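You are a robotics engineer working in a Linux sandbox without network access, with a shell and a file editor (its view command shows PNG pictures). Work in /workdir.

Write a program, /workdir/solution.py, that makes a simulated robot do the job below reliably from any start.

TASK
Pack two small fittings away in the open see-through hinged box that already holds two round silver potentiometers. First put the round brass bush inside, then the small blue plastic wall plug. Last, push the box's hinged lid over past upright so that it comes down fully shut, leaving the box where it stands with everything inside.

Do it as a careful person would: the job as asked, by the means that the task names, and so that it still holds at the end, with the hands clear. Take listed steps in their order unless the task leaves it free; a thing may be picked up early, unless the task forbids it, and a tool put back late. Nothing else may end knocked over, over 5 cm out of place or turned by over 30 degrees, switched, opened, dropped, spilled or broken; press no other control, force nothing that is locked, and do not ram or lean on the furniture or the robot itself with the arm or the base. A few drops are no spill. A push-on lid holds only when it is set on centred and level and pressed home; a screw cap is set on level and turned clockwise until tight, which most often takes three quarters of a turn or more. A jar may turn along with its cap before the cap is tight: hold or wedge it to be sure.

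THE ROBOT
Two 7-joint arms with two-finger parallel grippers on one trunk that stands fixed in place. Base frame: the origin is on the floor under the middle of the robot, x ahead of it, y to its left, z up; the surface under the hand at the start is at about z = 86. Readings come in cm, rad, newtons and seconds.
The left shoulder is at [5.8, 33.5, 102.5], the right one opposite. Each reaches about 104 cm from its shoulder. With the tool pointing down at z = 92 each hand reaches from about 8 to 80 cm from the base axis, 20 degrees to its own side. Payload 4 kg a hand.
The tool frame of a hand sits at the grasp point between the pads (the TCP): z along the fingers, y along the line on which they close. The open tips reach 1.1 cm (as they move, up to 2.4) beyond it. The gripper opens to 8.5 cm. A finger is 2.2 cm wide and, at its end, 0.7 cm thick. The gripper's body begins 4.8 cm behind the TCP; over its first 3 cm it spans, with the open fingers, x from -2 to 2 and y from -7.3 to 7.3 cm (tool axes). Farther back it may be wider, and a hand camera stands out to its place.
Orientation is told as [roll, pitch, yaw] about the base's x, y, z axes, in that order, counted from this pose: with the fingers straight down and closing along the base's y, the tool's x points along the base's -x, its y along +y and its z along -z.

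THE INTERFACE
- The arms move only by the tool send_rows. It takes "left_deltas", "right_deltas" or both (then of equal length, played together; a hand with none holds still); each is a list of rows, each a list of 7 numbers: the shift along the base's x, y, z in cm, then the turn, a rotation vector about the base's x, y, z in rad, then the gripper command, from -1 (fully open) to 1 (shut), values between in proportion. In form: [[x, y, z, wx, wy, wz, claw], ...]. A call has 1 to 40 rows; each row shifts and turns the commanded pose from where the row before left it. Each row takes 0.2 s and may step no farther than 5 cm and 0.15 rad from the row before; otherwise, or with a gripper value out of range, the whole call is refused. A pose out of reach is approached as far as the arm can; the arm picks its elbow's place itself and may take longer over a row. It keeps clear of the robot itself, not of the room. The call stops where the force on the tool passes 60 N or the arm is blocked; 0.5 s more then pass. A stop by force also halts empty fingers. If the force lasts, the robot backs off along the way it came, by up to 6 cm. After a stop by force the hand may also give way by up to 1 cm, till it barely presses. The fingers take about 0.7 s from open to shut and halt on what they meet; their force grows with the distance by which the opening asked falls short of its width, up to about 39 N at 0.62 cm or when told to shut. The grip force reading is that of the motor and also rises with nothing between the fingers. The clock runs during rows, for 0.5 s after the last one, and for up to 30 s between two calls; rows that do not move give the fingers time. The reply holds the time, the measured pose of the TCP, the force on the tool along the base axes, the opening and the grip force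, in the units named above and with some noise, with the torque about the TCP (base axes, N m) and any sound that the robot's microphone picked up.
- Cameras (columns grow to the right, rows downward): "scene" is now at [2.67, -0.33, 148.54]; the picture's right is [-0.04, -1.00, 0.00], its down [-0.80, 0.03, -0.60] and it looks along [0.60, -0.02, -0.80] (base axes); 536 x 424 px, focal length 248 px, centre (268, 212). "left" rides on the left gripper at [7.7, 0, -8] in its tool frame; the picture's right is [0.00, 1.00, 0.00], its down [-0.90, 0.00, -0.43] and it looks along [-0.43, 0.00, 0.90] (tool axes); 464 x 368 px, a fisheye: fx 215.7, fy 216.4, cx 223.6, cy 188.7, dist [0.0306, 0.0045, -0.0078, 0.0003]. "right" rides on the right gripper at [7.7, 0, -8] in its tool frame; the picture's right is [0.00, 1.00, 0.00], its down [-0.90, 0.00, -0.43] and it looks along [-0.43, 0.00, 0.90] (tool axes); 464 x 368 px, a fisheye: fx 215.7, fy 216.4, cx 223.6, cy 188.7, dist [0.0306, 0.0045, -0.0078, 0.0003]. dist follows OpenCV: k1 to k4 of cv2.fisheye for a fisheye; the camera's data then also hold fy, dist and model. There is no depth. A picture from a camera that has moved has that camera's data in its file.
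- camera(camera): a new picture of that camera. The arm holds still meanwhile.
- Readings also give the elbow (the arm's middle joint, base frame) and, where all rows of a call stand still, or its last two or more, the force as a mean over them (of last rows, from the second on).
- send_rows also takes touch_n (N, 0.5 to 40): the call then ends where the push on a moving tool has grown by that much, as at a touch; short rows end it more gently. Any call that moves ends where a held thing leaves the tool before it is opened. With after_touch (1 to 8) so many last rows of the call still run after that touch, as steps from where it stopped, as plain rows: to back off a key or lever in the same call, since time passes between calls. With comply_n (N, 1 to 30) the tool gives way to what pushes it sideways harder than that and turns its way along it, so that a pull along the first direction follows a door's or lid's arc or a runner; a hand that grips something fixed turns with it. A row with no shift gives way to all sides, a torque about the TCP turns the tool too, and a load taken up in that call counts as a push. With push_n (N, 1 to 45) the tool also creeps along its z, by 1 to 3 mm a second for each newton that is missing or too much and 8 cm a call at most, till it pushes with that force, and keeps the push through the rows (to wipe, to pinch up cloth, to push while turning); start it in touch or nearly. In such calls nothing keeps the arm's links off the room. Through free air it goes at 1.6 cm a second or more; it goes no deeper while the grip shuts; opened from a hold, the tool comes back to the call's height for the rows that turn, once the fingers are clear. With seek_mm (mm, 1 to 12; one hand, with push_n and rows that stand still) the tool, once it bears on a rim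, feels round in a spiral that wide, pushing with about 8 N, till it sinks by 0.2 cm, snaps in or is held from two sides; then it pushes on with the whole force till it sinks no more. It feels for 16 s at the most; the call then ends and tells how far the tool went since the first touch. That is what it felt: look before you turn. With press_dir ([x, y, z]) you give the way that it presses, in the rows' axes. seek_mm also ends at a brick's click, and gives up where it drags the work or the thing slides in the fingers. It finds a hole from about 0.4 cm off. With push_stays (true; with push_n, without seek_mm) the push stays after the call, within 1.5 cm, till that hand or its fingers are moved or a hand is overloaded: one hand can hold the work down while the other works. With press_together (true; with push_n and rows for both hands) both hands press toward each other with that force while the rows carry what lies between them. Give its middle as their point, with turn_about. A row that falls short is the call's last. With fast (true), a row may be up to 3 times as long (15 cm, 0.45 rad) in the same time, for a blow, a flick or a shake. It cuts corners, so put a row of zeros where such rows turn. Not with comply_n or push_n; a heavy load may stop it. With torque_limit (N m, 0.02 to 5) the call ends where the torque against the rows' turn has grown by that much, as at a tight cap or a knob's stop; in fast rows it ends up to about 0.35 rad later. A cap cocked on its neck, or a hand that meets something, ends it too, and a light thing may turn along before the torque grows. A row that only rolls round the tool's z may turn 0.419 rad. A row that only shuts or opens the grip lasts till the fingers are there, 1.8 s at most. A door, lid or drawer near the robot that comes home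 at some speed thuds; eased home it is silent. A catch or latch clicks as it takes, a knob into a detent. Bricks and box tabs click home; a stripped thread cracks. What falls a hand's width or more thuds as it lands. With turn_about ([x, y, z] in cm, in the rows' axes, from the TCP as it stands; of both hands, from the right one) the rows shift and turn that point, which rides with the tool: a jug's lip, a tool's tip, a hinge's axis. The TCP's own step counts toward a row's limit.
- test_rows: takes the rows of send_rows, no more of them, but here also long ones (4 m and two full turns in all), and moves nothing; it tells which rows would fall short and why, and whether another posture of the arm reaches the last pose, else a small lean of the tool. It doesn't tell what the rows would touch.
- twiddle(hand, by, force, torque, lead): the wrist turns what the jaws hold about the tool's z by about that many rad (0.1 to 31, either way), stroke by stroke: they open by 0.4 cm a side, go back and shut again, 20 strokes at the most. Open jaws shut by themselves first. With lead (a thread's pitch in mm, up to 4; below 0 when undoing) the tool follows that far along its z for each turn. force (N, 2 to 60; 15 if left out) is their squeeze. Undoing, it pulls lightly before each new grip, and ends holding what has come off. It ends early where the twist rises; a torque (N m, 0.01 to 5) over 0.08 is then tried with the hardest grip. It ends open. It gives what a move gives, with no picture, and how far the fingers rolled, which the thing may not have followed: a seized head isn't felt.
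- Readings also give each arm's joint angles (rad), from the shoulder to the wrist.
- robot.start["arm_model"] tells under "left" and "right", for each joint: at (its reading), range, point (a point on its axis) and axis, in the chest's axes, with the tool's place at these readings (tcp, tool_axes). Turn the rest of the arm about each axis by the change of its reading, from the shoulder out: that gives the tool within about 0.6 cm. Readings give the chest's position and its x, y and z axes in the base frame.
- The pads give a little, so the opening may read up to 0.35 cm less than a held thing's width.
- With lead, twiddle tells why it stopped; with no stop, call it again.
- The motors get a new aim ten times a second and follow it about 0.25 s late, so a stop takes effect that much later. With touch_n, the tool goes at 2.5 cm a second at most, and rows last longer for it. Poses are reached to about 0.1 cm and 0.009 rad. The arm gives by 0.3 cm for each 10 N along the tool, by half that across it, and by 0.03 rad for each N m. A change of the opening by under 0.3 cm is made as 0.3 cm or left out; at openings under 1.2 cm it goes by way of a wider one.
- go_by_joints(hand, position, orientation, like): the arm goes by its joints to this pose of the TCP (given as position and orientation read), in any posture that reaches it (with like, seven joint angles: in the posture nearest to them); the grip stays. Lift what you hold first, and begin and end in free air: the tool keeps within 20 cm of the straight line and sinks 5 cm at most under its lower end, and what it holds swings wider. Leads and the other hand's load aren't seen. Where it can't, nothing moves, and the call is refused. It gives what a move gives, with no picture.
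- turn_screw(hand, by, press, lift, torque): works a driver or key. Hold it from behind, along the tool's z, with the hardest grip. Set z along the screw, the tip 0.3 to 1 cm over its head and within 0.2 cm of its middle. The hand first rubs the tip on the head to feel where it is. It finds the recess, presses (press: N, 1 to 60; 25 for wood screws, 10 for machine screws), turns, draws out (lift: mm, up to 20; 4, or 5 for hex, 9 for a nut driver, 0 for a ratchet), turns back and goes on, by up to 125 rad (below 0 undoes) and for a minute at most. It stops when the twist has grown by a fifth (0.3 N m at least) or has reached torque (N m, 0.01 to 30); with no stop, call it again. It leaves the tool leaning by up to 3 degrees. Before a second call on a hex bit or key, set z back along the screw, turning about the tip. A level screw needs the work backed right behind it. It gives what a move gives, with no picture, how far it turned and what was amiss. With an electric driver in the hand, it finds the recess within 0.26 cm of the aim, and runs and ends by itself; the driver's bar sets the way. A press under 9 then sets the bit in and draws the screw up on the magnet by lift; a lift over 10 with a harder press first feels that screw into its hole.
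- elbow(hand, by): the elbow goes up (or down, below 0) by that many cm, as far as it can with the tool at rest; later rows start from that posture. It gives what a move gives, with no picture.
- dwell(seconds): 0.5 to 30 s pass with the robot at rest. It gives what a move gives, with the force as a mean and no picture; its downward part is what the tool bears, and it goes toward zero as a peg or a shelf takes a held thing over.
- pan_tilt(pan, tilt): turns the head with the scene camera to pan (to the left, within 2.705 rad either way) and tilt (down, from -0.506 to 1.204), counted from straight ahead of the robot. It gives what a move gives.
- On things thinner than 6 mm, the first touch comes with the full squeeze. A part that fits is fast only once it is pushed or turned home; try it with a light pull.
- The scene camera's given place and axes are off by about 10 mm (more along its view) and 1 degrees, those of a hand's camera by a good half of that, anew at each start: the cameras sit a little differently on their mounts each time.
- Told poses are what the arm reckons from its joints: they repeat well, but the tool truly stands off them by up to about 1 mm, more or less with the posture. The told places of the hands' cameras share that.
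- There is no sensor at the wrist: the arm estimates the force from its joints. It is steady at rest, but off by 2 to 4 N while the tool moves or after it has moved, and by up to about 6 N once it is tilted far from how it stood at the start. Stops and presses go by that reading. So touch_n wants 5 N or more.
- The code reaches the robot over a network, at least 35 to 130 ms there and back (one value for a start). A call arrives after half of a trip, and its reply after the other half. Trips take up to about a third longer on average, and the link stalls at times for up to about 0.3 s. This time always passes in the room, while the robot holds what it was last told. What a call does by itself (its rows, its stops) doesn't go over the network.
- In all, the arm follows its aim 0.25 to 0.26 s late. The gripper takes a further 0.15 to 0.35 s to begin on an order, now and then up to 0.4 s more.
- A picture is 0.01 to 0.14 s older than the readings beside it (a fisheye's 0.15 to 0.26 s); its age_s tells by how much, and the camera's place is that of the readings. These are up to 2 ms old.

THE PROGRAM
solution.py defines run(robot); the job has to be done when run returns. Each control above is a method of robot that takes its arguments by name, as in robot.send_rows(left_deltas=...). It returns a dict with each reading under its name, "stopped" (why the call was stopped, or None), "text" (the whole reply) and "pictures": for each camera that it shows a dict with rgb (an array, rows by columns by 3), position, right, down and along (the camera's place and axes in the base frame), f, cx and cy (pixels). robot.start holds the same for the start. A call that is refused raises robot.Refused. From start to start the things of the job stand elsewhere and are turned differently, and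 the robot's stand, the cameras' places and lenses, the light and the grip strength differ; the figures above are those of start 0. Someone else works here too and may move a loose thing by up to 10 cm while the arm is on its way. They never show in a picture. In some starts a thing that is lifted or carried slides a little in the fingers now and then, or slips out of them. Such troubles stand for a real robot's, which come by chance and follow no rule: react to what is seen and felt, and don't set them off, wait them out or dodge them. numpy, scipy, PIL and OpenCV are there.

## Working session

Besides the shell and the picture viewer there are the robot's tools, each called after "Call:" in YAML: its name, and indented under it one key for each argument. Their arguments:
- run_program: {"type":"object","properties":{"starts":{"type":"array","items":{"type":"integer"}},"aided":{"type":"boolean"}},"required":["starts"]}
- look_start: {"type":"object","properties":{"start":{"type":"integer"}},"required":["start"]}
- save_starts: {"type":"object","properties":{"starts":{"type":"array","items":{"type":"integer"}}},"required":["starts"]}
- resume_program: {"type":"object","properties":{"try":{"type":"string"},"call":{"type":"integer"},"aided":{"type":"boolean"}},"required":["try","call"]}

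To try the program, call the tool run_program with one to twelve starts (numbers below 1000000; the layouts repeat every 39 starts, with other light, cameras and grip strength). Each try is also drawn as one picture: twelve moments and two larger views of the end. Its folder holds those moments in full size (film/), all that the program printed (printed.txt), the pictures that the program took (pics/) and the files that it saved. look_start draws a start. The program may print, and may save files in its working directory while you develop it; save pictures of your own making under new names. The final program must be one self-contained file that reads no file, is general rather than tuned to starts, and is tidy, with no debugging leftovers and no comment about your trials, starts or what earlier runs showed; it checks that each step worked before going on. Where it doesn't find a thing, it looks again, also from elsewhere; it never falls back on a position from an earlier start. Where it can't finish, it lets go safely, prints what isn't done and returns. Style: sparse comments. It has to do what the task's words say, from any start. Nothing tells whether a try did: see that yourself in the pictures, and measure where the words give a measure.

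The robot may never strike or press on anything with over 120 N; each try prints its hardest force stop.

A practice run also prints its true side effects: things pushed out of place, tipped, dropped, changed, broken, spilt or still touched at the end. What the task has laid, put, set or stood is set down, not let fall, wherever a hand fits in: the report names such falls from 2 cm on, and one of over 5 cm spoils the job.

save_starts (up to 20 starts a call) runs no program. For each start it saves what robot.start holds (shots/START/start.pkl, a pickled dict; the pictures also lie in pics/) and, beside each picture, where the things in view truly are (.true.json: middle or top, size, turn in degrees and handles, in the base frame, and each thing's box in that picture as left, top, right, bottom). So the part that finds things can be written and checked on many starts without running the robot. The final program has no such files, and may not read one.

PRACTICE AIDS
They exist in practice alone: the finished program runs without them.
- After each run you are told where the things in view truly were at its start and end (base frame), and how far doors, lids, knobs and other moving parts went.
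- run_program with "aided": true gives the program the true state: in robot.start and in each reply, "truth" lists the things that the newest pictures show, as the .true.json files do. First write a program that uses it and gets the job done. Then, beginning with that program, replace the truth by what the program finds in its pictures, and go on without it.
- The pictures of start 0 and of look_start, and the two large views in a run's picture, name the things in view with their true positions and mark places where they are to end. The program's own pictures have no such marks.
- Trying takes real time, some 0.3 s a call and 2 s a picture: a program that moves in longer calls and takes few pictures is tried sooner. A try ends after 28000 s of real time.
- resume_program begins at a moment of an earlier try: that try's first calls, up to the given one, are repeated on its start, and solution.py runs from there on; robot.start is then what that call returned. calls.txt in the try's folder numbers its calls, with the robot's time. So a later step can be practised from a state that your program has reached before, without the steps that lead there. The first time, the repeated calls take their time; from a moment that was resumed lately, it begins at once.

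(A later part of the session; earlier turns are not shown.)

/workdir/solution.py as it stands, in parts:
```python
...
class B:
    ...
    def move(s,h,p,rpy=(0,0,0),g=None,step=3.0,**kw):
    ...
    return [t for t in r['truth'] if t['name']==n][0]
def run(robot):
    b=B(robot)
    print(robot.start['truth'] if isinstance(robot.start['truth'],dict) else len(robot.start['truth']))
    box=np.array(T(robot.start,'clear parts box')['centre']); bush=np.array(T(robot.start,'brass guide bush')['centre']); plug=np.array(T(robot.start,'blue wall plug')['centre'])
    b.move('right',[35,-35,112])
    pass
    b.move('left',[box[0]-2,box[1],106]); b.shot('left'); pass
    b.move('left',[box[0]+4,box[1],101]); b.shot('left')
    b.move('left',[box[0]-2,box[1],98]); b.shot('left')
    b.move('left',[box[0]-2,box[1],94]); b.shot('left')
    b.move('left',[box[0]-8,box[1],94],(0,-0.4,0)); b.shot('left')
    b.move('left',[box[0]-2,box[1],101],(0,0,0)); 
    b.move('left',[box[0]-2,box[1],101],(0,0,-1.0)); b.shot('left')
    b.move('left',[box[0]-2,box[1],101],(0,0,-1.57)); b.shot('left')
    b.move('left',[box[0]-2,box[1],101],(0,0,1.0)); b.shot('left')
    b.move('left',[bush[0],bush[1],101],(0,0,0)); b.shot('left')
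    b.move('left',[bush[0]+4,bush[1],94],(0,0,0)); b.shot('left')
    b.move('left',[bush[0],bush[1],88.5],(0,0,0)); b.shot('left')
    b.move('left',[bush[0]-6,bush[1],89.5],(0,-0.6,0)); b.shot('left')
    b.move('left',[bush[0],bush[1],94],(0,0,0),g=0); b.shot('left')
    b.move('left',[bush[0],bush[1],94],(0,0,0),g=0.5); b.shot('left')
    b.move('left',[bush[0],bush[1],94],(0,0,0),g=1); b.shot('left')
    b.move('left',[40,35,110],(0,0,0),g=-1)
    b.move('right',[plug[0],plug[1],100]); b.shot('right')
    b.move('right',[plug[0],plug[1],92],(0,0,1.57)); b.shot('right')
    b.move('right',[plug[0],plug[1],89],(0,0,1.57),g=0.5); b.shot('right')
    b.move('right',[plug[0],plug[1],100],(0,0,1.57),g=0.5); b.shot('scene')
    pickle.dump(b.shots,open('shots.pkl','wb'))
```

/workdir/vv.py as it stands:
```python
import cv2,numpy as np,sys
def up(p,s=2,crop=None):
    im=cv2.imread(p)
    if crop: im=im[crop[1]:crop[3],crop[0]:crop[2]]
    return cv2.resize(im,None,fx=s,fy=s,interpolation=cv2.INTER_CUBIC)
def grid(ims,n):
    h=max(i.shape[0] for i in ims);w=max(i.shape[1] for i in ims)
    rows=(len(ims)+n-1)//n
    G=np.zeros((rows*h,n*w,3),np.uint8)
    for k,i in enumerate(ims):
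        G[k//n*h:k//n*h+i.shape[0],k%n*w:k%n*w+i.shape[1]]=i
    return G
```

View /workdir/v/a.png

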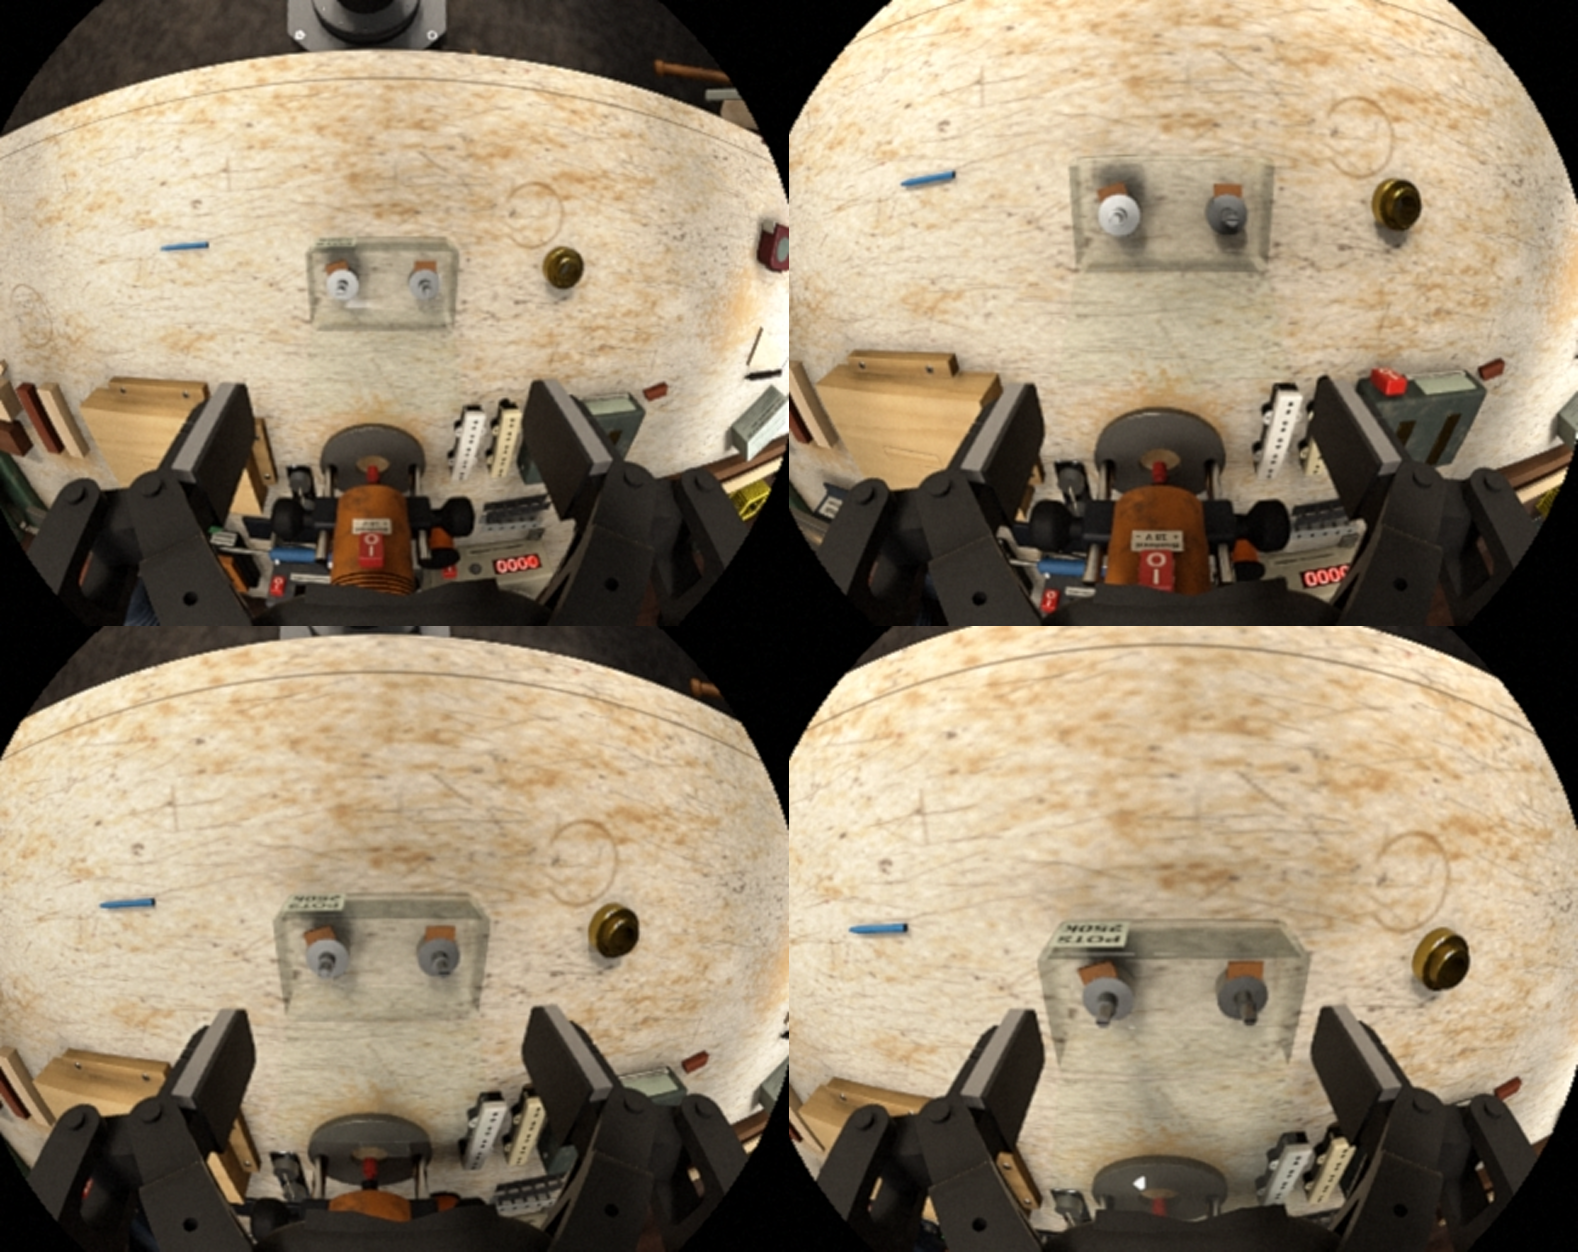

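View /workdir/v/b.png

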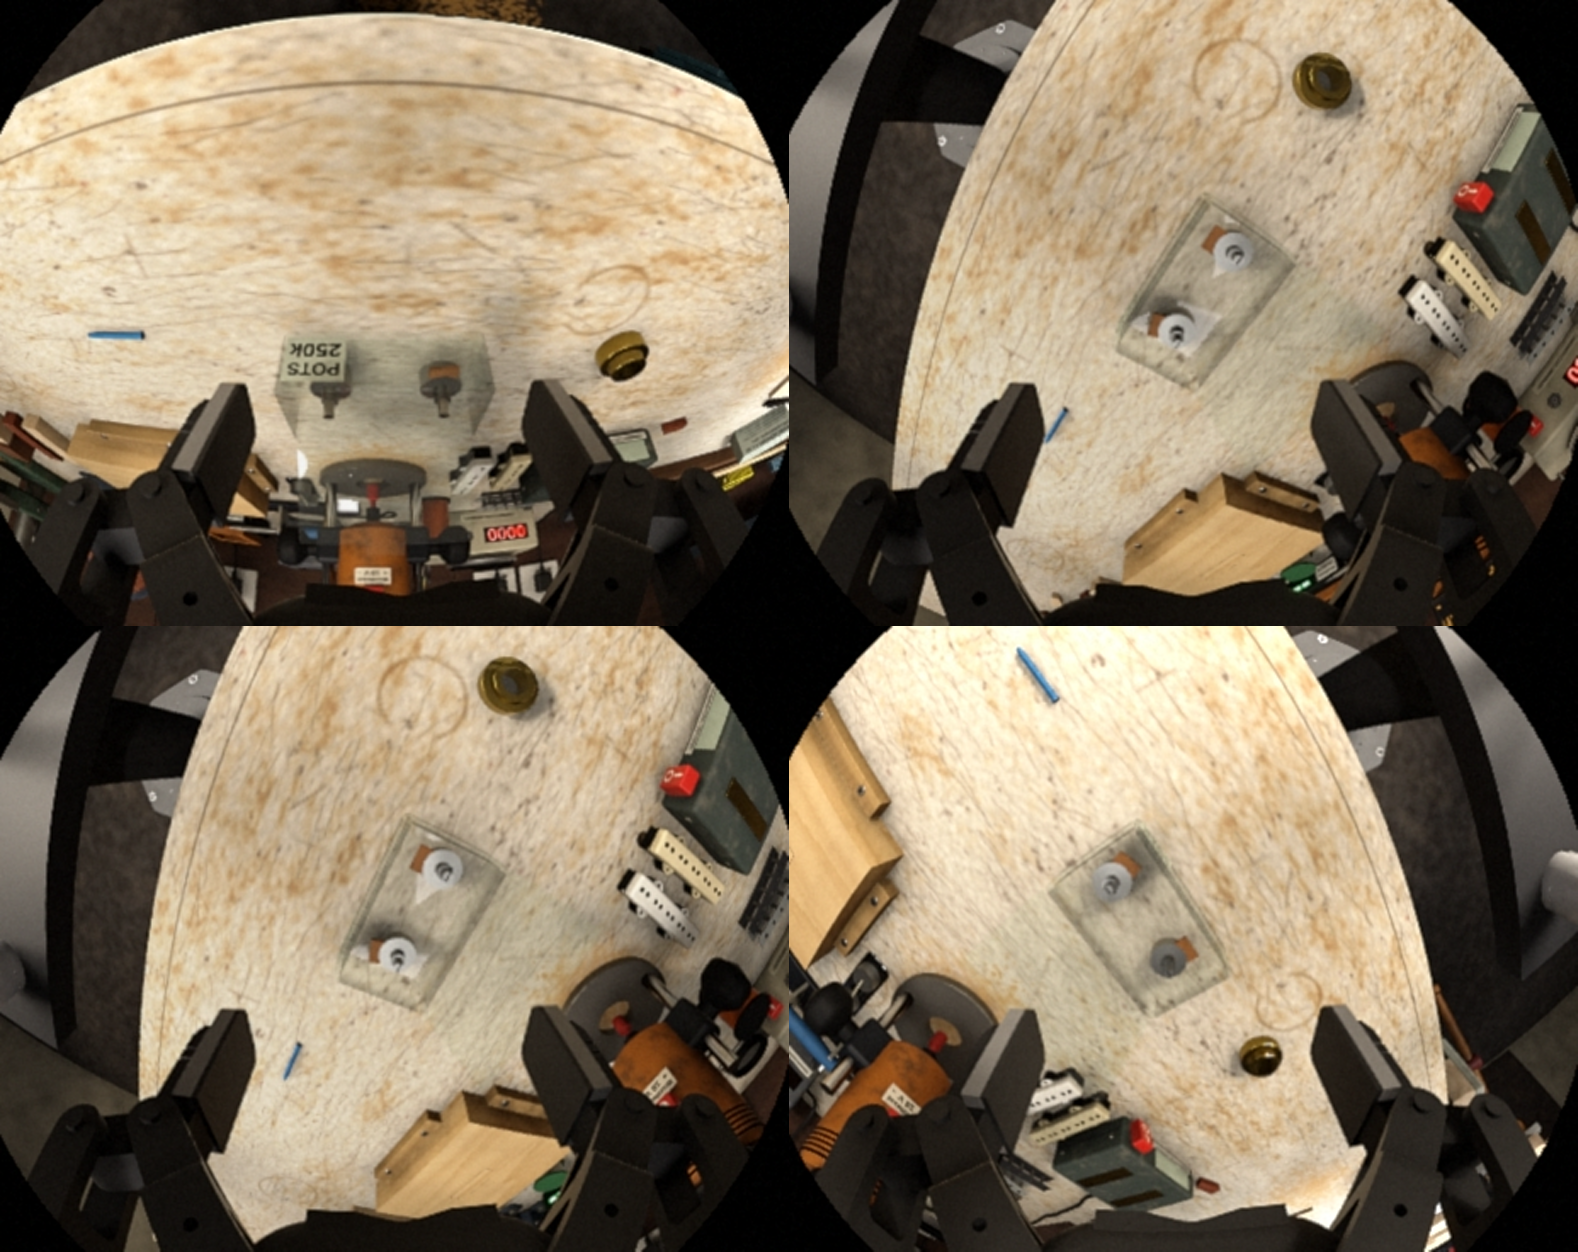

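View /workdir/v/c.png

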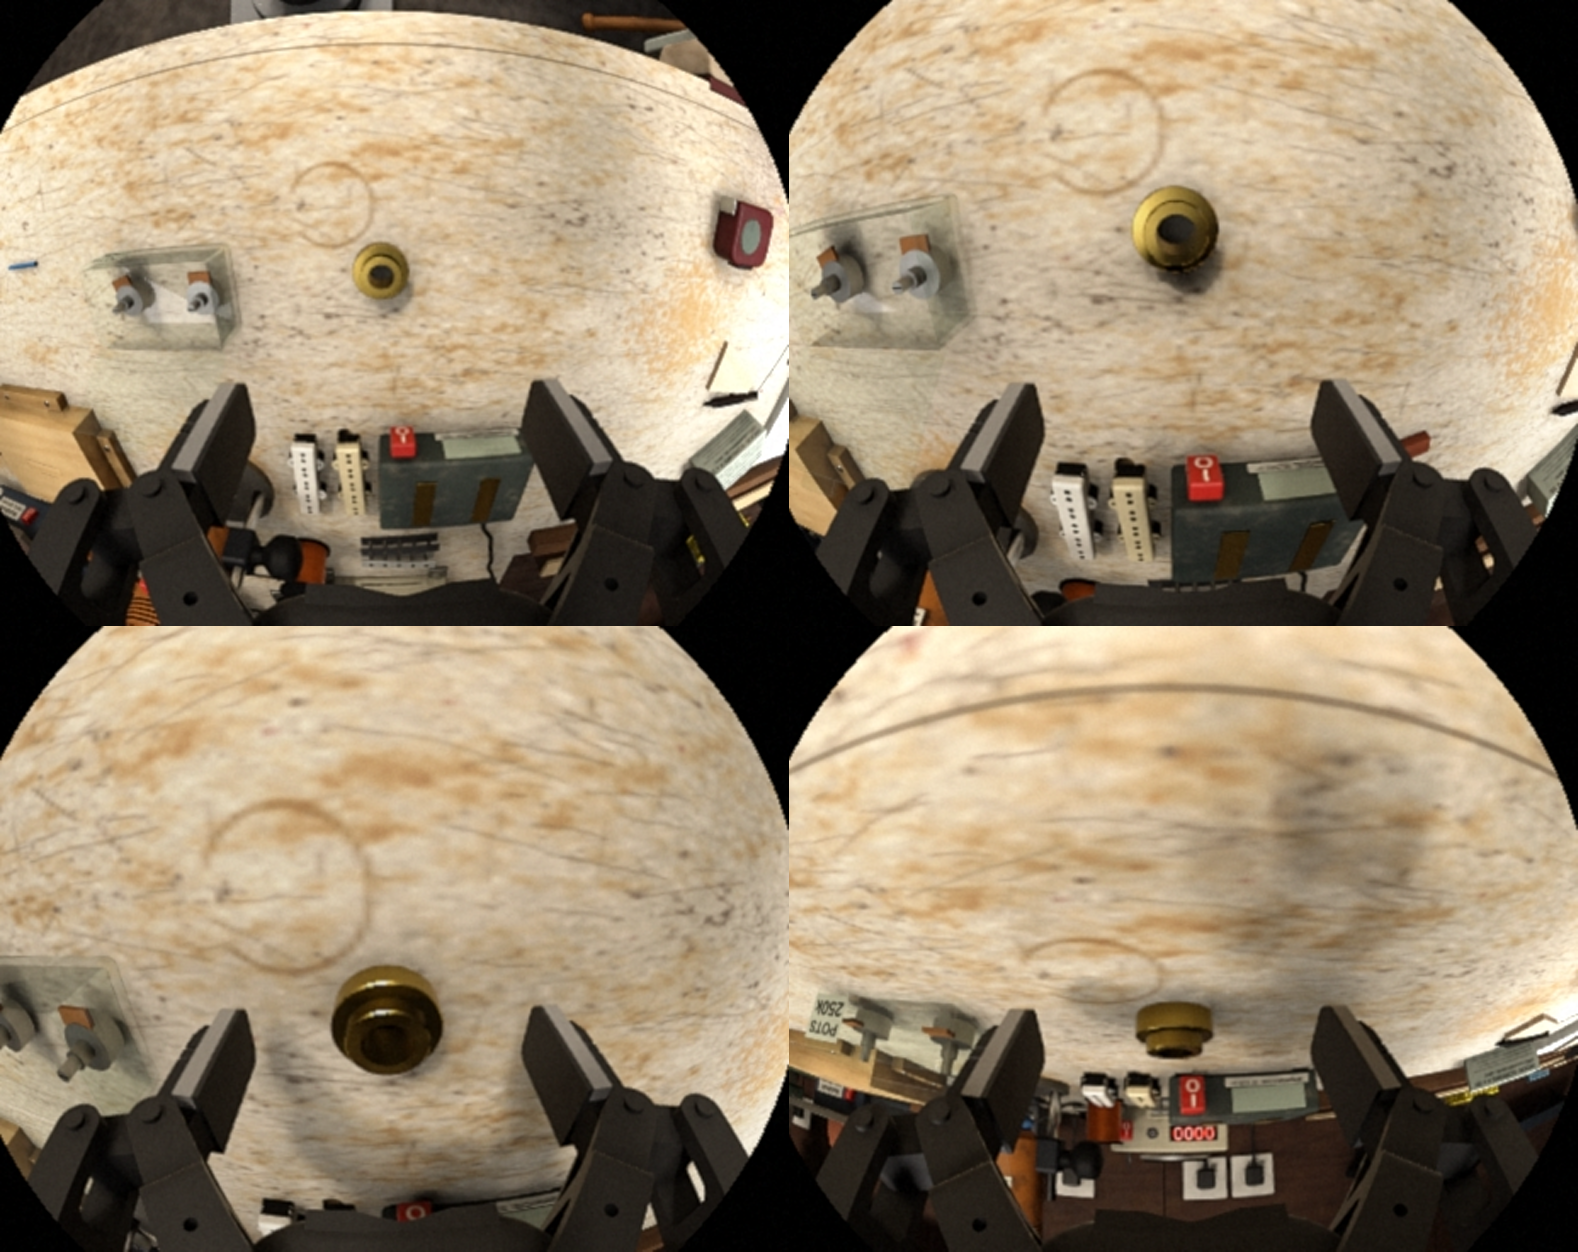

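View /workdir/v/d.png

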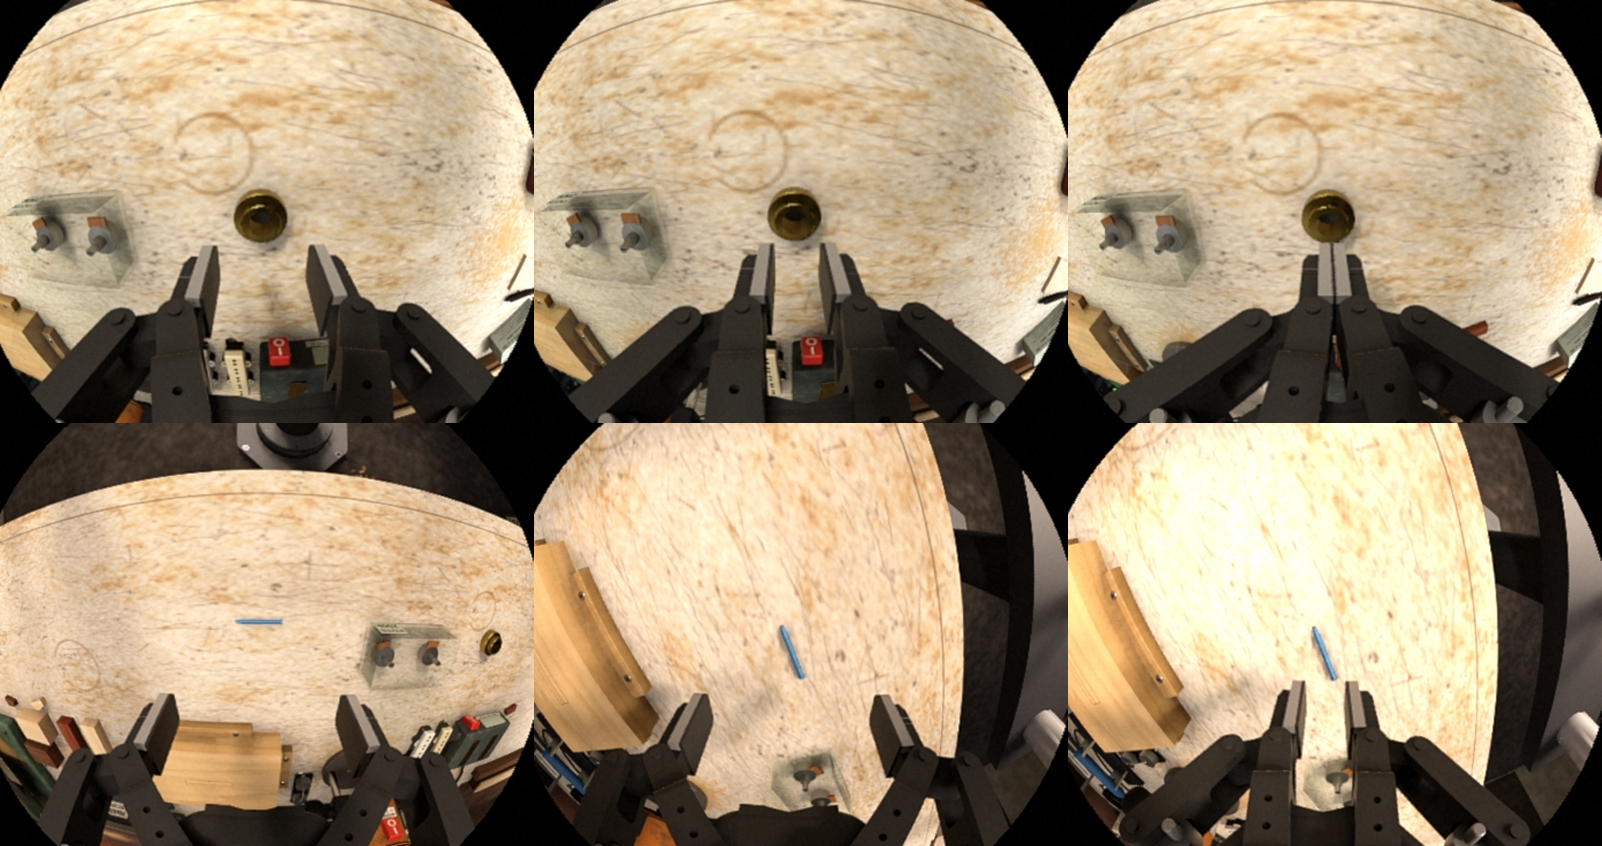

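```bash
cd /workdir; cat > geo.py <<'E'
import numpy as np, cv2, pickle
from scipy.spatial.transform import Rotation as Rot
def project(p,P,off=None):
    A=np.array([p['right'],p['down'],p['along']]); c=np.array(p['position'])
    q=(P-c)@A.T
    if off is not None: q=(q-off[:3])@Rot.from_rotvec(off[3:6]).as_matrix()
    if 'dist' in p:
        r=np.hypot(q[...,0],q[...,1])+1e-9; th=np.arctan2(r,q[...,2]); k=p['dist']; t2=th*th
        d=th*(1+t2*(k[0]+t2*(k[1]+t2*(k[2]+t2*k[3]))))/r
        return np.stack([p['cx']+p['f']*d*q[...,0],p['cy']+p['fy']*d*q[...,1]],-1)
    return np.stack([p['cx']+p['f']*q[...,0]/q[...,2],p['cy']+p['f']*q[...,1]/q[...,2]],-1)
def ortho(p,c,half,z,res,off=None,img=None):
    xs=c[0]+np.arange(half[0],-half[0],-res); ys=c[1]+np.arange(half[1],-half[1],-res)
    X,Y=np.meshgrid(xs,ys,indexing='ij')
    uv=project(p,np.stack([X,Y,np.full_like(X,z)],-1),off).astype(np.float32)
    return cv2.remap(p['rgb'] if img is None else img,uv[...,0],uv[...,1],cv2.INTER_CUBIC)
E
python3 -c "
from geo import *
from vv import grid
import pickle
for i in range(39):
    s=pickle.load(open(f'shots/{i}/start.pkl','rb'))
    if i in (0,1,2,5,10,11,19,37): print(i,s['left_joint angles'],s['right_joint angles'])
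S=pickle.load(open('runs/004_start0/shots.pkl','rb'))
ims=[]
for k in (0,1,5,7):
    p=S[k]['pictures']['left']
    o=ortho(p,(59,3),(10,10),86,0.05)
    L=np.log(cv2.GaussianBlur(o,(0,0),2).astype(np.float32)+4)
    a=L[...,0]-L[...,1]; b=L[...,1]-L[...,2]
    m=np.ones(a.shape,bool); m[40:320,70:330]=0; m[:80]=0
    c=np.polyfit(b[m],a[m],1); print(c)
    t=-(a-np.polyval(c,b))
    g=np.clip(128+t*1500,0,255).astype(np.uint8)
    ims+=[o[...,::-1],cv2.cvtColor(g,cv2.COLOR_GRAY2BGR)]
cv2.imwrite('v/a.png',grid(ims,4))
print({k:v for k,v in S[0]['pictures']['left'].items() if k!='rgb'}, S[0]['taken'])
print([t for t in S[1]['truth'] if 'pot' in t['name']])
"
```

```text
0 [-0.398, 0.199, -0.895, 1.365, 0.155, 1.649, 2.665] [-0.279, 0.253, -0.843, 1.459, 0.188, 1.513, 2.581]
1 [0.37, 0.393, -0.323, 1.185, 0.122, 1.581, 2.473] [2.126, -0.469, 1.271, 1.477, 0.459, 1.787, 2.358]
2 [1.337, -0.082, 0.791, 1.396, 0.058, 1.805, 2.606] [0.019, 0.253, -0.538, 1.339, 0.129, 1.581, 2.599]
5 [0.15, 0.361, -0.541, 1.335, 0.185, 1.494, 2.466] [-0.524, 0.223, -1.065, 1.333, 0.195, 1.695, 2.635]
10 [-0.298, 0.087, 0.487, 1.354, -0.042, 1.709, -2.363] [0.583, 0.096, -0.009, 1.346, 0.0, 1.698, 2.55]
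11 [2.286, -0.534, 1.262, 1.382, 0.536, 1.888, 2.255] [0.613, 0.269, -0.162, 1.415, 0.044, 1.461, 2.368]
19 [-0.988, 0.386, -1.738, 1.354, 0.393, 1.834, 2.484] [0.482, 0.428, -0.211, 0.946, 0.089, 1.775, 2.485]
37 [-0.942, 0.091, -0.155, 1.414, 0.014, 1.639, -2.351] [0.162, 0.314, -0.471, 1.222, 0.141, 1.639, 2.538]
[ 0.6443927 -0.0131116]
[5.78514689e-01 2.73830090e-04]
[ 0.59336217 -0.00340627]
[ 0.58164901 -0.00182129]
{'position': array([ 47.28,   2.9 , 114.  ]), 'right': array([ 6.0e-04,  1.0e+00, -1.4e-03]), 'down': array([9.029e-01, 1.000e-04, 4.300e-01]), 'along': array([ 0.43  , -0.0014, -0.9029]), 'f': 215.7, 'cx': 223.6, 'cy': 188.7, 'fy': 216.4, 'dist': array([ 0.0306,  0.0045, -0.0078,  0.0003]), 'model': 'fisheye', 'age_s': 0.235} 
[{'name': 'potentiometer shaft', 'centre': [57.3, 0.0, 88.7], 'moves': 'turns', 'axis': [0.0, 0.0, -1.0], 'pivot': [57.3, 0.0, 88.3], 'now': -0.0, 'shut_open': [0.0, 300.0]}, {'name': 'potentiometer shaft', 'centre': [57.3, 6.2, 88.7], 'moves': 'turns', 'axis': [0.0, 0.0, -1.0], 'pivot': [57.3, 6.2, 88.3], 'now': -0.0, 'shut_open': [0.0, 300.0]}, {'name': 'volume potentiometer', 'centre': [57.0, -0.1, 87.3], 'size': [2.4, 3.0, 1.9], 'yaw': -74.0, 'tilt': 0, 'foot_top_z': [86.4, 88.3]}, {'name': 'volume potentiometer', 'centre': [57.0, 6.2, 87.3], 'size': [2.4, 3.0, 1.9], 'yaw': -90.0, 'tilt': 0, 'foot_top_z': [86.4, 88.3]}]
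```

View /workdir/v/a.png

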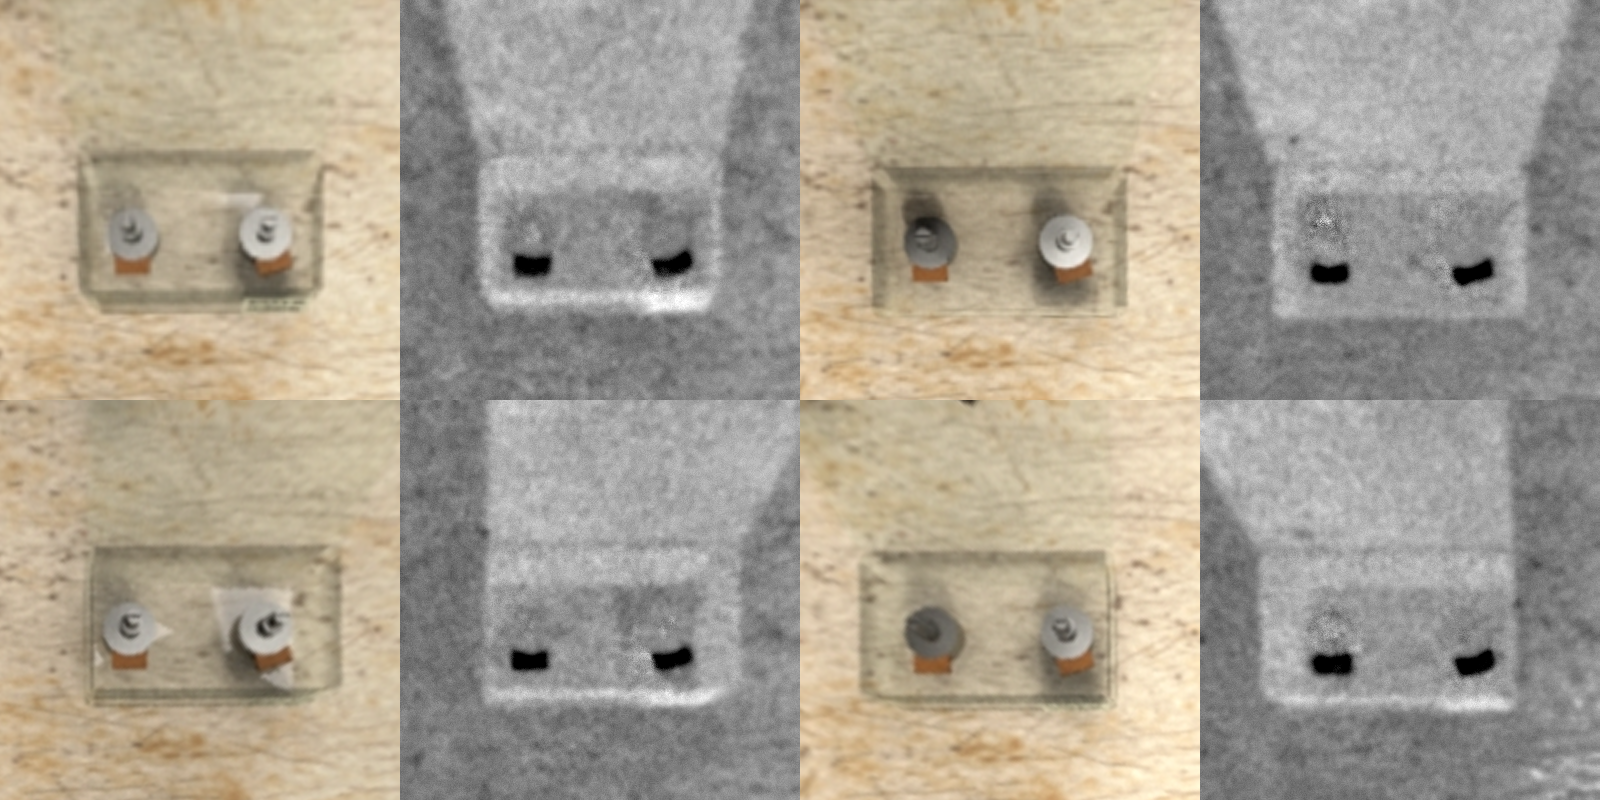

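```bash
cd /workdir; python3 - <<'E'
s=open('solution.py').read()
s=s[:s.index('def run(robot)')]
open('expl_base.py','w').write(s)
s+='''
def run(robot):
    b=B(robot)
    def rows(h,rs,tag='',**kw):
        b.last=robot.send_rows(**{h+'_deltas':rs},**kw); L=b.last
        print(tag,L[h+'_position'],L[h+'_orientation'],L[h+'_opening'],L[h+'_finger_force'],L[h+'_force'],L.get(h+'_mean force'),L['stopped'],L['clock'])
    t=robot.test_rows(left_deltas=[[20,-40,-10,0,0,0,-1],[20,0,0,0,0,0,-1]]); print({k:v for k,v in t.items() if k!='truth'})
    t=robot.test_rows(left_deltas=[[0,0,5,0,0,0,-1]]); print({k:v for k,v in t.items() if k!='truth'})
    b.last=robot.go_by_joints(hand='left',position=[48,20,110],orientation=[0,0,0],like=[-0.2,0.3,-0.6,1.35,0.15,1.55,2.6]); print(b.last['text'])
    for i in range(3): rows('left',[[0,0,0,0,0,0,-1]]*2,'zero')
    for i in range(4): rows('left',[[0.1,0,0,0,0,0,-1]],'+.1x')
    for i in range(6): rows('left',[[3*(-1)**i,0,0,0,0,0,-1]],'+-3x')
    b.move('left',[54,28,100],g=1)
    for g in (1,0.65,0.25):
        b.move('left',[54,28,89.2],g=g)
        rows('left',[[0,0,-0.1,0,0,0,g]]*15,'touch',touch_n=5)
        print(b.last['text'][:200])
        rows('left',[[0,0,0,0,0,0,g]]*3,'still')
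        for i in range(4): rows('left',[[0,0,0.06,0,0,0,g]]+[[0,0,0,0,0,0,g]]*3,'up')
        b.move('left',[54,28,90],g=g)
    for g in (1,0.9,0.8,0.85,0.7): rows('left',[[0,0,0,0,0,0,g]],'grip %g'%g)
'''
open('solution.py','w').write(s)
E
```

```text
(no output)
```

Call:
run_program:
  starts: [10]

```text
start 10: the program ran to its end; ended at 72 s after 46 calls; force stops 0; side effects: none; picture: runs/005_start10/film.png
truly, at the start (base frame, cm): brass guide bush middle [66.0, 13.0, 86.9], turned -90.0 degrees; clear parts box middle [67.0, -2.0, 87.8], turned -90.0 degrees; blue wall plug middle [64.0, -18.3, 86.2], turned -90.0 degrees; clear box lid middle [71.8, -2.0, 92.5], turned to 120.0 degrees (shut 0.0, open 120.0); long clamp handle middle [45.3, 67.7, 101.5], turned to -100.0 degrees (shut -540.0, open 1440.0); long clamp head middle [46.1, 67.0, 94.7], slid to 0.0 (shut -4.0, open 3.9); long clamp jaw middle [44.6, 68.0, 91.1], slid to -0.05 (shut -0.3, open 0.8); long bass pickup middle [29.8, 86.6, 92.9], turned -90.0 degrees; black bass bridge middle [24.6, 82.8, 91.5], turned -87.0 degrees; long bar clamp middle [43.6, 69.4, 80.0], turned -90.0 degrees; vice jaw middle [47.1, 47.0, 81.2], slid to -0.0 (shut 0.0, open 10.0); oak routing template middle [39.7, 86.8, 91.2], turned -90.0 degrees; bass guitar body middle [40.5, 82.9, 89.3], turned -90.0 degrees; tape hook middle [59.3, 40.2, 87.2], slid to -0.0 (shut 0.0, open 4.5); small tape measure middle [61.5, 43.4, 87.3], turned -90.0 degrees; vice handle middle [47.0, 46.2, 76.7], turned to -0.0 degrees (shut 0.0, open 4500.0)
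truly, at the end (base frame, cm): brass guide bush middle [66.0, 13.0, 86.9], turned -90.0 degrees; clear parts box middle [67.0, -2.0, 87.8], turned -90.0 degrees; blue wall plug middle [64.0, -18.3, 86.2], turned -90.0 degrees; clear box lid middle [71.8, -2.0, 92.5], turned to 120.0 degrees (shut 0.0, open 120.0); small tape measure middle [61.5, 43.4, 87.3], turned -90.0 degrees; vice jaw middle [47.1, 47.0, 81.2], slid to -0.0 (shut 0.0, open 10.0); vice handle middle [47.0, 46.2, 76.7], turned to -0.0 degrees (shut 0.0, open 4500.0); mahogany chip middle [80.0, 29.0, 86.5], turned -75.0 degrees; tester switch middle [78.9, 14.6, 88.0], turned to -12.0 degrees (shut -12.0, open 12.0); volume potentiometer middle [67.0, 1.2, 87.3], turned -90.0 degrees; coil tester middle [84.0, 19.0, 88.1], turned -90.0 degrees; tapered maple offcut middle [75.6, 52.0, 86.3], turned -90.0 degrees; cream spare pickup middle [84.5, 10.5, 87.0], turned 2.0 degrees; volume potentiometer middle [67.0, -5.1, 87.3], turned -74.0 degrees; black marker pen middle [79.7, 53.1, 86.7], turned -91.0 degrees; white spare pickup middle [84.5, 6.5, 87.0], turned -3.0 degrees
truly, parts that move: clear box lid turns from 0 (shut) to 120 (open) degrees: 120 at the start, 120 to 120 on the way, 120 at the end; long clamp handle turns from -540 (shut) to 1440 (open) degrees: -100 at the start, -100 to -100 on the way, -100 at the end; long clamp head slides from -40 (shut) to 39 (open) mm: 0 at the start, 0 to 0 on the way, 0 at the end; long clamp jaw slides from -3 (shut) to 8 (open) mm: -0.5 at the start, -0.5 to -0.5 on the way, -0.5 at the end; vice jaw slides from 0 (shut) to 100 (open) mm: -0 at the start, -0 to -0 on the way, -0 at the end; tape hook slides from 0 (shut) to 45 (open) mm: -0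 at the start, -0 to -0 on the way, -0 at the end; vice handle turns from 0 (shut) to 4500 (open) degrees: -0 at the start, -0 to -0 on the way, -0 at the end; tester switch turns from -12 (shut) to 12 (open) degrees: -12 at the start, -12 to -12 on the way, -12 at the end
8.42]
left_orientation: [0.005, -0.002, 0.0]
left_force: [-0.2, 0.3, 1.3]
left_wrist_torque: [0.22, 0.11, 0.21]
left_opening: 1.47
left_finger_force: 0.0
left
still [54.07, 28.0, 88.42] [0.005, -0.002, 0.0] 1.47 0.1 [-0.1, 0.1, 0.9] [-0.13, 0.31, 1.0] None 46.9
up [54.07, 28.0, 88.42] [0.005, -0.002, 0.0] 1.47 0.1 [-0.2, 0.3, 1.0] [-0.28, 0.29, 1.0] None 48.3
up [54.08, 28.0, 88.55] [0.007, -0.002, 0.0] 1.47 0.0 [-0.7, -0.3, 0.8] [-0.78, -0.26, 0.84] None 49.7
up [54.09, 28.0, 88.64] [0.005, -0.002, 0.0] 1.47 0.1 [-0.5, 0.3, -0.6] [-0.65, -0.01, 0.04] None 51.1
up [54.09, 28.0, 88.63] [0.005, -0.002, 0.0] 1.47 0.1 [-0.5, 0.2, -0.7] [-0.51, 0.2, -0.6] None 52.6
left [54 28 90] (0, 0, 0) -> [54.05, 28.02, 90.03] [-0.001, -0.002, 0.0] 1.47 [-0.2, -0.5, -0.1] None [] 53.8
left [54.  28.  89.2] (0, 0, 0) -> [53.93, 28.0, 89.19] [-0.001, -0.002, 0.0] 3.2 [-0.8, -0.1, 1.0] None [] 55.0
touch [53.87, 28.02, 88.33] [-0.001, -0.002, 0.0] 3.2 0.1 [1.2, -0.3, 1.4] None stopped in row 13 (left hand): the force on the tool changed by as much as was asked; the commanded pose now lies on the row's line, as far along as the tool got 58.3
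clock: 58.3
left_position: [53.87, 28.02, 88.33]
left_orientation: [-0.001, -0.002, 0.0]
left_force: [1.2, -0.3, 1.4]
left_wrist_torque: [0.07, 0.51, 0.25]
left_opening: 3.2
left_finger_force: 0.1
lef
still [53.88, 28.02, 88.34] [-0.001, -0.002, 0.0] 3.2 0.1 [1.1, -0.5, 0.9] [1.17, -0.48, 0.91] None 59.5
up [53.88, 28.02, 88.34] [-0.001, -0.002, 0.0] 3.2 0.0 [1.1, -0.3, 0.9] [1.16, -0.43, 0.8] None 60.9
up [53.89, 27.99, 88.42] [-0.001, -0.002, 0.0] 3.2 0.1 [-0.1, -1.2, 1.1] [-0.04, -1.16, 1.03] None 62.3
up [53.89, 27.99, 88.42] [-0.001, -0.002, 0.0] 3.2 0.0 [-0.1, -1.2, 1.0] [-0.08, -1.17, 1.0] None 63.7
up [53.88, 27.99, 88.54] [-0.001, -0.002, 0.0] 3.2 0.1 [1.0, -0.7, 0.7] [0.82, -0.6, 0.67] None 65.2
left [54 28 90] (0, 0, 0) -> [54.02, 28.06, 90.03] [-0.003, -0.002, 0.0] 3.2 [0.4, -1.7, 0.1] None [] 66.4
grip 1 [54.02, 28.05, 90.03] [-0.001, -0.002, 0.0] 0.0 21.8 [0.3, -1.9, 0.0] [0.31, -1.77, 0.1] None 67.6
grip 0.9 [54.02, 28.06, 90.03] [-0.001, -0.002, 0.0] 0.4 0.0 [0.3, -1.9, 0.0] [0.29, -1.78, 0.1] None 69.0
grip 0.8 [54.02, 28.06, 90.03] [-0.001, -0.002, 0.0] 0.8 0.0 [0.2, -1.8, 0.2] [0.27, -1.75, 0.09] None 70.2
grip 0.85 [54.02, 28.05, 90.03] [-0.001, -0.002, 0.0] 0.8 0.1 [0.3, -1.8, 0.3] [0.25, -1.78, 0.11] None 71.0
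grip 0.7 [54.02, 28.06, 90.03] [-0.001, -0.002, 0.0] 1.28 0.0 [0.0, -1.9, 0.1] [0.24, -1.76, 0.13] None 72.2
```

```bash
cd /workdir; cat $(ls -d runs/* | tail -1)/printed.txt
```

```text
{'stopped': None, 'text': 'left hand would fall short: row 2 (row 2: joint 6, 7 at its end (1 is at the shoulder); short by 7.6 cm and 0.0 rad; no clear posture reaches the last pose from here; it does with the tool turned by [0.0, -0.524, 0.0] rad about the base axes)', 'left hand would fall short': 'row 2 (row 2: joint 6, 7 at its end (1 is at the shoulder); short by 7.6 cm and 0.0 rad; no clear posture reaches the last pose from here; it does with the tool turned by [0.0, -0.524, 0.0] rad about the base axes)', 'pictures': {}}
{'stopped': None, 'text': 'every row is in reach', 'every row is in reach': '', 'pictures': {}}
clock: 15.4
left_position: [47.99, 19.98, 109.99]
left_orientation: [0.004, 0.002, -0.002]
left_force: [0.2, -1.3, 0.8]
left_wrist_torque: [0.29, 0.31, 0.0]
left_opening: 8.51
left_finger_force: 0.0
left_joint angles: [-0.152, 0.382, -0.698, 1.3, 0.244, 1.545, 2.625]
left_elbow: [21.0, 36.01, 141.7]
right_position: [35.2, -13.28, 117.46]
right_orientation: [0.002, 0.0, -0.001]
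right_force: [0.6, 1.2, 0.1]
right_wrist_torque: [-0.13, 0.17, 0.14]
right_opening: 8.51
right_finger_force: 0.2
right_joint angles: [0.583, 0.096, -0.009, 1.346, 0.0, 1.698, 2.55]
right_elbow: [9.69, -31.22, 144.4]
chest position: [0.0, -0.01, 102.5]
chest axes: [[1.0, 0.0, 0.0], [0.0, 1.0, 0.0], [0.0, 0.0, 1.0]]
head pan, tilt: [0.091, 0.771]
zero [48.0, 19.99, 109.98] [0.004, 0.002, -0.002] 8.51 0.2 [0.0, -1.5, 0.7] [0.06, -1.38, 0.62] None 16.4
zero [48.0, 19.99, 109.98] [0.004, 0.002, -0.002] 8.51 0.1 [0.1, -1.4, 0.7] [0.04, -1.36, 0.64] None 17.4
zero [48.0, 19.99, 109.98] [0.004, 0.002, -0.002] 8.51 0.0 [0.1, -1.3, 0.9] [0.05, -1.38, 0.65] None 18.4
+.1x [48.1, 19.99, 109.99] [0.004, 0.002, -0.002] 8.51 0.1 [-0.5, -1.8, 0.7] None None 19.2
+.1x [48.21, 20.0, 109.96] [0.004, 0.002, -0.002] 8.51 0.0 [-0.3, -0.7, 1.9] None None 20.1
+.1x [48.29, 20.01, 109.97] [0.004, 0.002, -0.002] 8.51 0.0 [0.0, 0.0, 1.5] None None 20.9
+.1x [48.42, 20.0, 109.97] [0.004, 0.002, -0.002] 8.51 0.1 [-1.0, 0.5, 0.4] None None 21.7
+-3x [51.39, 19.96, 109.93] [0.002, 0.003, -0.002] 8.51 0.1 [1.0, -0.8, 0.7] None None 22.5
+-3x [48.4, 20.03, 109.96] [0.004, -0.002, -0.002] 8.51 0.1 [-0.4, 0.4, 0.6] None None 23.4
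+-3x [51.39, 19.99, 110.0] [0.002, 0.003, -0.002] 8.51 0.0 [-0.2, -1.5, 0.0] None None 24.2
+-3x [48.38, 20.06, 109.96] [0.004, 0.0, 0.0] 8.51 0.0 [-0.2, -0.3, 0.5] None None 25.0
+-3x [51.38, 19.97, 110.04] [0.002, 0.004, -0.002] 8.51 0.1 [0.5, -0.3, 0.5] None None 25.8
+-3x [48.38, 20.03, 109.95] [0.003, -0.002, 0.0] 8.51 0.1 [0.0, 0.4, 1.0] None None 26.6
left [ 54  28 100] (0, 0, 0) -> [53.99, 28.0, 100.04] [-0.002, 0.002, 0.0] 0.0 [0.0, -0.2, 1.1] None [] 28.6
left [54.  28.  89.2] (0, 0, 0) -> [54.02, 27.92, 89.24] [-0.002, 0.002, 0.0] 0.0 [-0.4, -0.2, 0.1] None [] 30.4
touch [54.01, 27.93, 88.42] [-0.002, 0.002, 0.0] 0.0 22.1 [-0.1, -0.7, 2.2] None stopped in row 11 (left hand): the force on the tool changed by as much as was asked; the commanded pose now lies on the row's line, as far along as the tool got 33.4
clock: 33.4
left_position: [54.01, 27.93, 88.42]
left_orientation: [-0.002, 0.002, 0.0]
left_force: [-0.1, -0.7, 2.2]
left_wrist_torque: [0.32, 0.2, 0.19]
left_opening: 0.0
left_finger_force: 22.1
lef
still [54.02, 27.93, 88.42] [-0.002, 0.002, 0.0] 0.0 21.8 [0.1, -0.9, 1.9] [0.04, -0.58, 2.04] None 34.6
up [54.02, 27.93, 88.42] [-0.002, 0.002, 0.0] 0.0 21.8 [0.0, -0.5, 2.1] [0.13, -0.64, 1.93] None 36.0
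up [54.02, 27.91, 88.49] [-0.002, 0.002, 0.0] 0.0 22.1 [0.1, 0.3, 1.3] [0.05, 0.21, 1.48] None 37.4
up [54.02, 27.92, 88.59] [-0.002, 0.002, 0.0] 0.0 21.7 [-0.5, -0.3, 1.1] [-0.47, -0.3, 1.05] None 38.8
up [54.01, 27.92, 88.58] [-0.002, 0.002, 0.0] 0.0 21.6 [-0.5, -0.6, 1.0] [-0.49, -0.29, 1.0] None 40.2
left [54 28 90] (0, 0, 0) -> [53.92, 27.98, 90.05] [-0.003, 0.002, 0.0] 0.0 [0.0, 0.6, -1.8] None [] 41.5
left [54.  28.  89.2] (0, 0, 0) -> [54.06, 28.06, 89.18] [0.007, -0.002, 0.0] 1.47 [-0.6, -0.8, 1.6] None [] 42.7
touch [54.08, 28.0, 88.42] [0.005, -0.002, 0.0] 1.47 0.0 [-0.2, 0.3, 1.3] None stopped in row 12 (left hand): the force on the tool changed by as much as was asked; the commanded pose now lies on the row's line, as far along as the tool got 45.7
clock: 45.7
left_position: [54.08, 28.0, 88.42]
left_orientation: [0.005, -0.002, 0.0]
left_force: [-0.2, 0.3, 1.3]
left_wrist_torque: [0.22, 0.11, 0.21]
left_opening: 1.47
left_finger_force: 0.0
left
still [54.07, 28.0, 88.42] [0.005, -0.002, 0.0] 1.47 0.1 [-0.1, 0.1, 0.9] [-0.13, 0.31, 1.0] None 46.9
up [54.07, 28.0, 88.42] [0.005, -0.002, 0.0] 1.47 0.1 [-0.2, 0.3, 1.0] [-0.28, 0.29, 1.0] None 48.3
up [54.08, 28.0, 88.55] [0.007, -0.002, 0.0] 1.47 0.0 [-0.7, -0.3, 0.8] [-0.78, -0.26, 0.84] None 49.7
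up [54.09, 28.0, 88.64] [0.005, -0.002, 0.0] 1.47 0.1 [-0.5, 0.3, -0.6] [-0.65, -0.01, 0.04] None 51.1
up [54.09, 28.0, 88.63] [0.005, -0.002, 0.0] 1.47 0.1 [-0.5, 0.2, -0.7] [-0.51, 0.2, -0.6] None 52.6
left [54 28 90] (0, 0, 0) -> [54.05, 28.02, 90.03] [-0.001, -0.002, 0.0] 1.47 [-0.2, -0.5, -0.1] None [] 53.8
left [54.  28.  89.2] (0, 0, 0) -> [53.93, 28.0, 89.19] [-0.001, -0.002, 0.0] 3.2 [-0.8, -0.1, 1.0] None [] 55.0
touch [53.87, 28.02, 88.33] [-0.001, -0.002, 0.0] 3.2 0.1 [1.2, -0.3, 1.4] None stopped in row 13 (left hand): the force on the tool changed by as much as was asked; the commanded pose now lies on the row's line, as far along as the tool got 58.3
clock: 58.3
left_position: [53.87, 28.02, 88.33]
left_orientation: [-0.001, -0.002, 0.0]
left_force: [1.2, -0.3, 1.4]
left_wrist_torque: [0.07, 0.51, 0.25]
left_opening: 3.2
left_finger_force: 0.1
lef
still [53.88, 28.02, 88.34] [-0.001, -0.002, 0.0] 3.2 0.1 [1.1, -0.5, 0.9] [1.17, -0.48, 0.91] None 59.5
up [53.88, 28.02, 88.34] [-0.001, -0.002, 0.0] 3.2 0.0 [1.1, -0.3, 0.9] [1.16, -0.43, 0.8] None 60.9
up [53.89, 27.99, 88.42] [-0.001, -0.002, 0.0] 3.2 0.1 [-0.1, -1.2, 1.1] [-0.04, -1.16, 1.03] None 62.3
up [53.89, 27.99, 88.42] [-0.001, -0.002, 0.0] 3.2 0.0 [-0.1, -1.2, 1.0] [-0.08, -1.17, 1.0] None 63.7
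up [53.88, 27.99, 88.54] [-0.001, -0.002, 0.0] 3.2 0.1 [1.0, -0.7, 0.7] [0.82, -0.6, 0.67] None 65.2
left [54 28 90] (0, 0, 0) -> [54.02, 28.06, 90.03] [-0.003, -0.002, 0.0] 3.2 [0.4, -1.7, 0.1] None [] 66.4
grip 1 [54.02, 28.05, 90.03] [-0.001, -0.002, 0.0] 0.0 21.8 [0.3, -1.9, 0.0] [0.31, -1.77, 0.1] None 67.6
grip 0.9 [54.02, 28.06, 90.03] [-0.001, -0.002, 0.0] 0.4 0.0 [0.3, -1.9, 0.0] [0.29, -1.78, 0.1] None 69.0
grip 0.8 [54.02, 28.06, 90.03] [-0.001, -0.002, 0.0] 0.8 0.0 [0.2, -1.8, 0.2] [0.27, -1.75, 0.09] None 70.2
grip 0.85 [54.02, 28.05, 90.03] [-0.001, -0.002, 0.0] 0.8 0.1 [0.3, -1.8, 0.3] [0.25, -1.78, 0.11] None 71.0
grip 0.7 [54.02, 28.06, 90.03] [-0.001, -0.002, 0.0] 1.28 0.0 [0.0, -1.9, 0.1] [0.24, -1.76, 0.13] None 72.2
```

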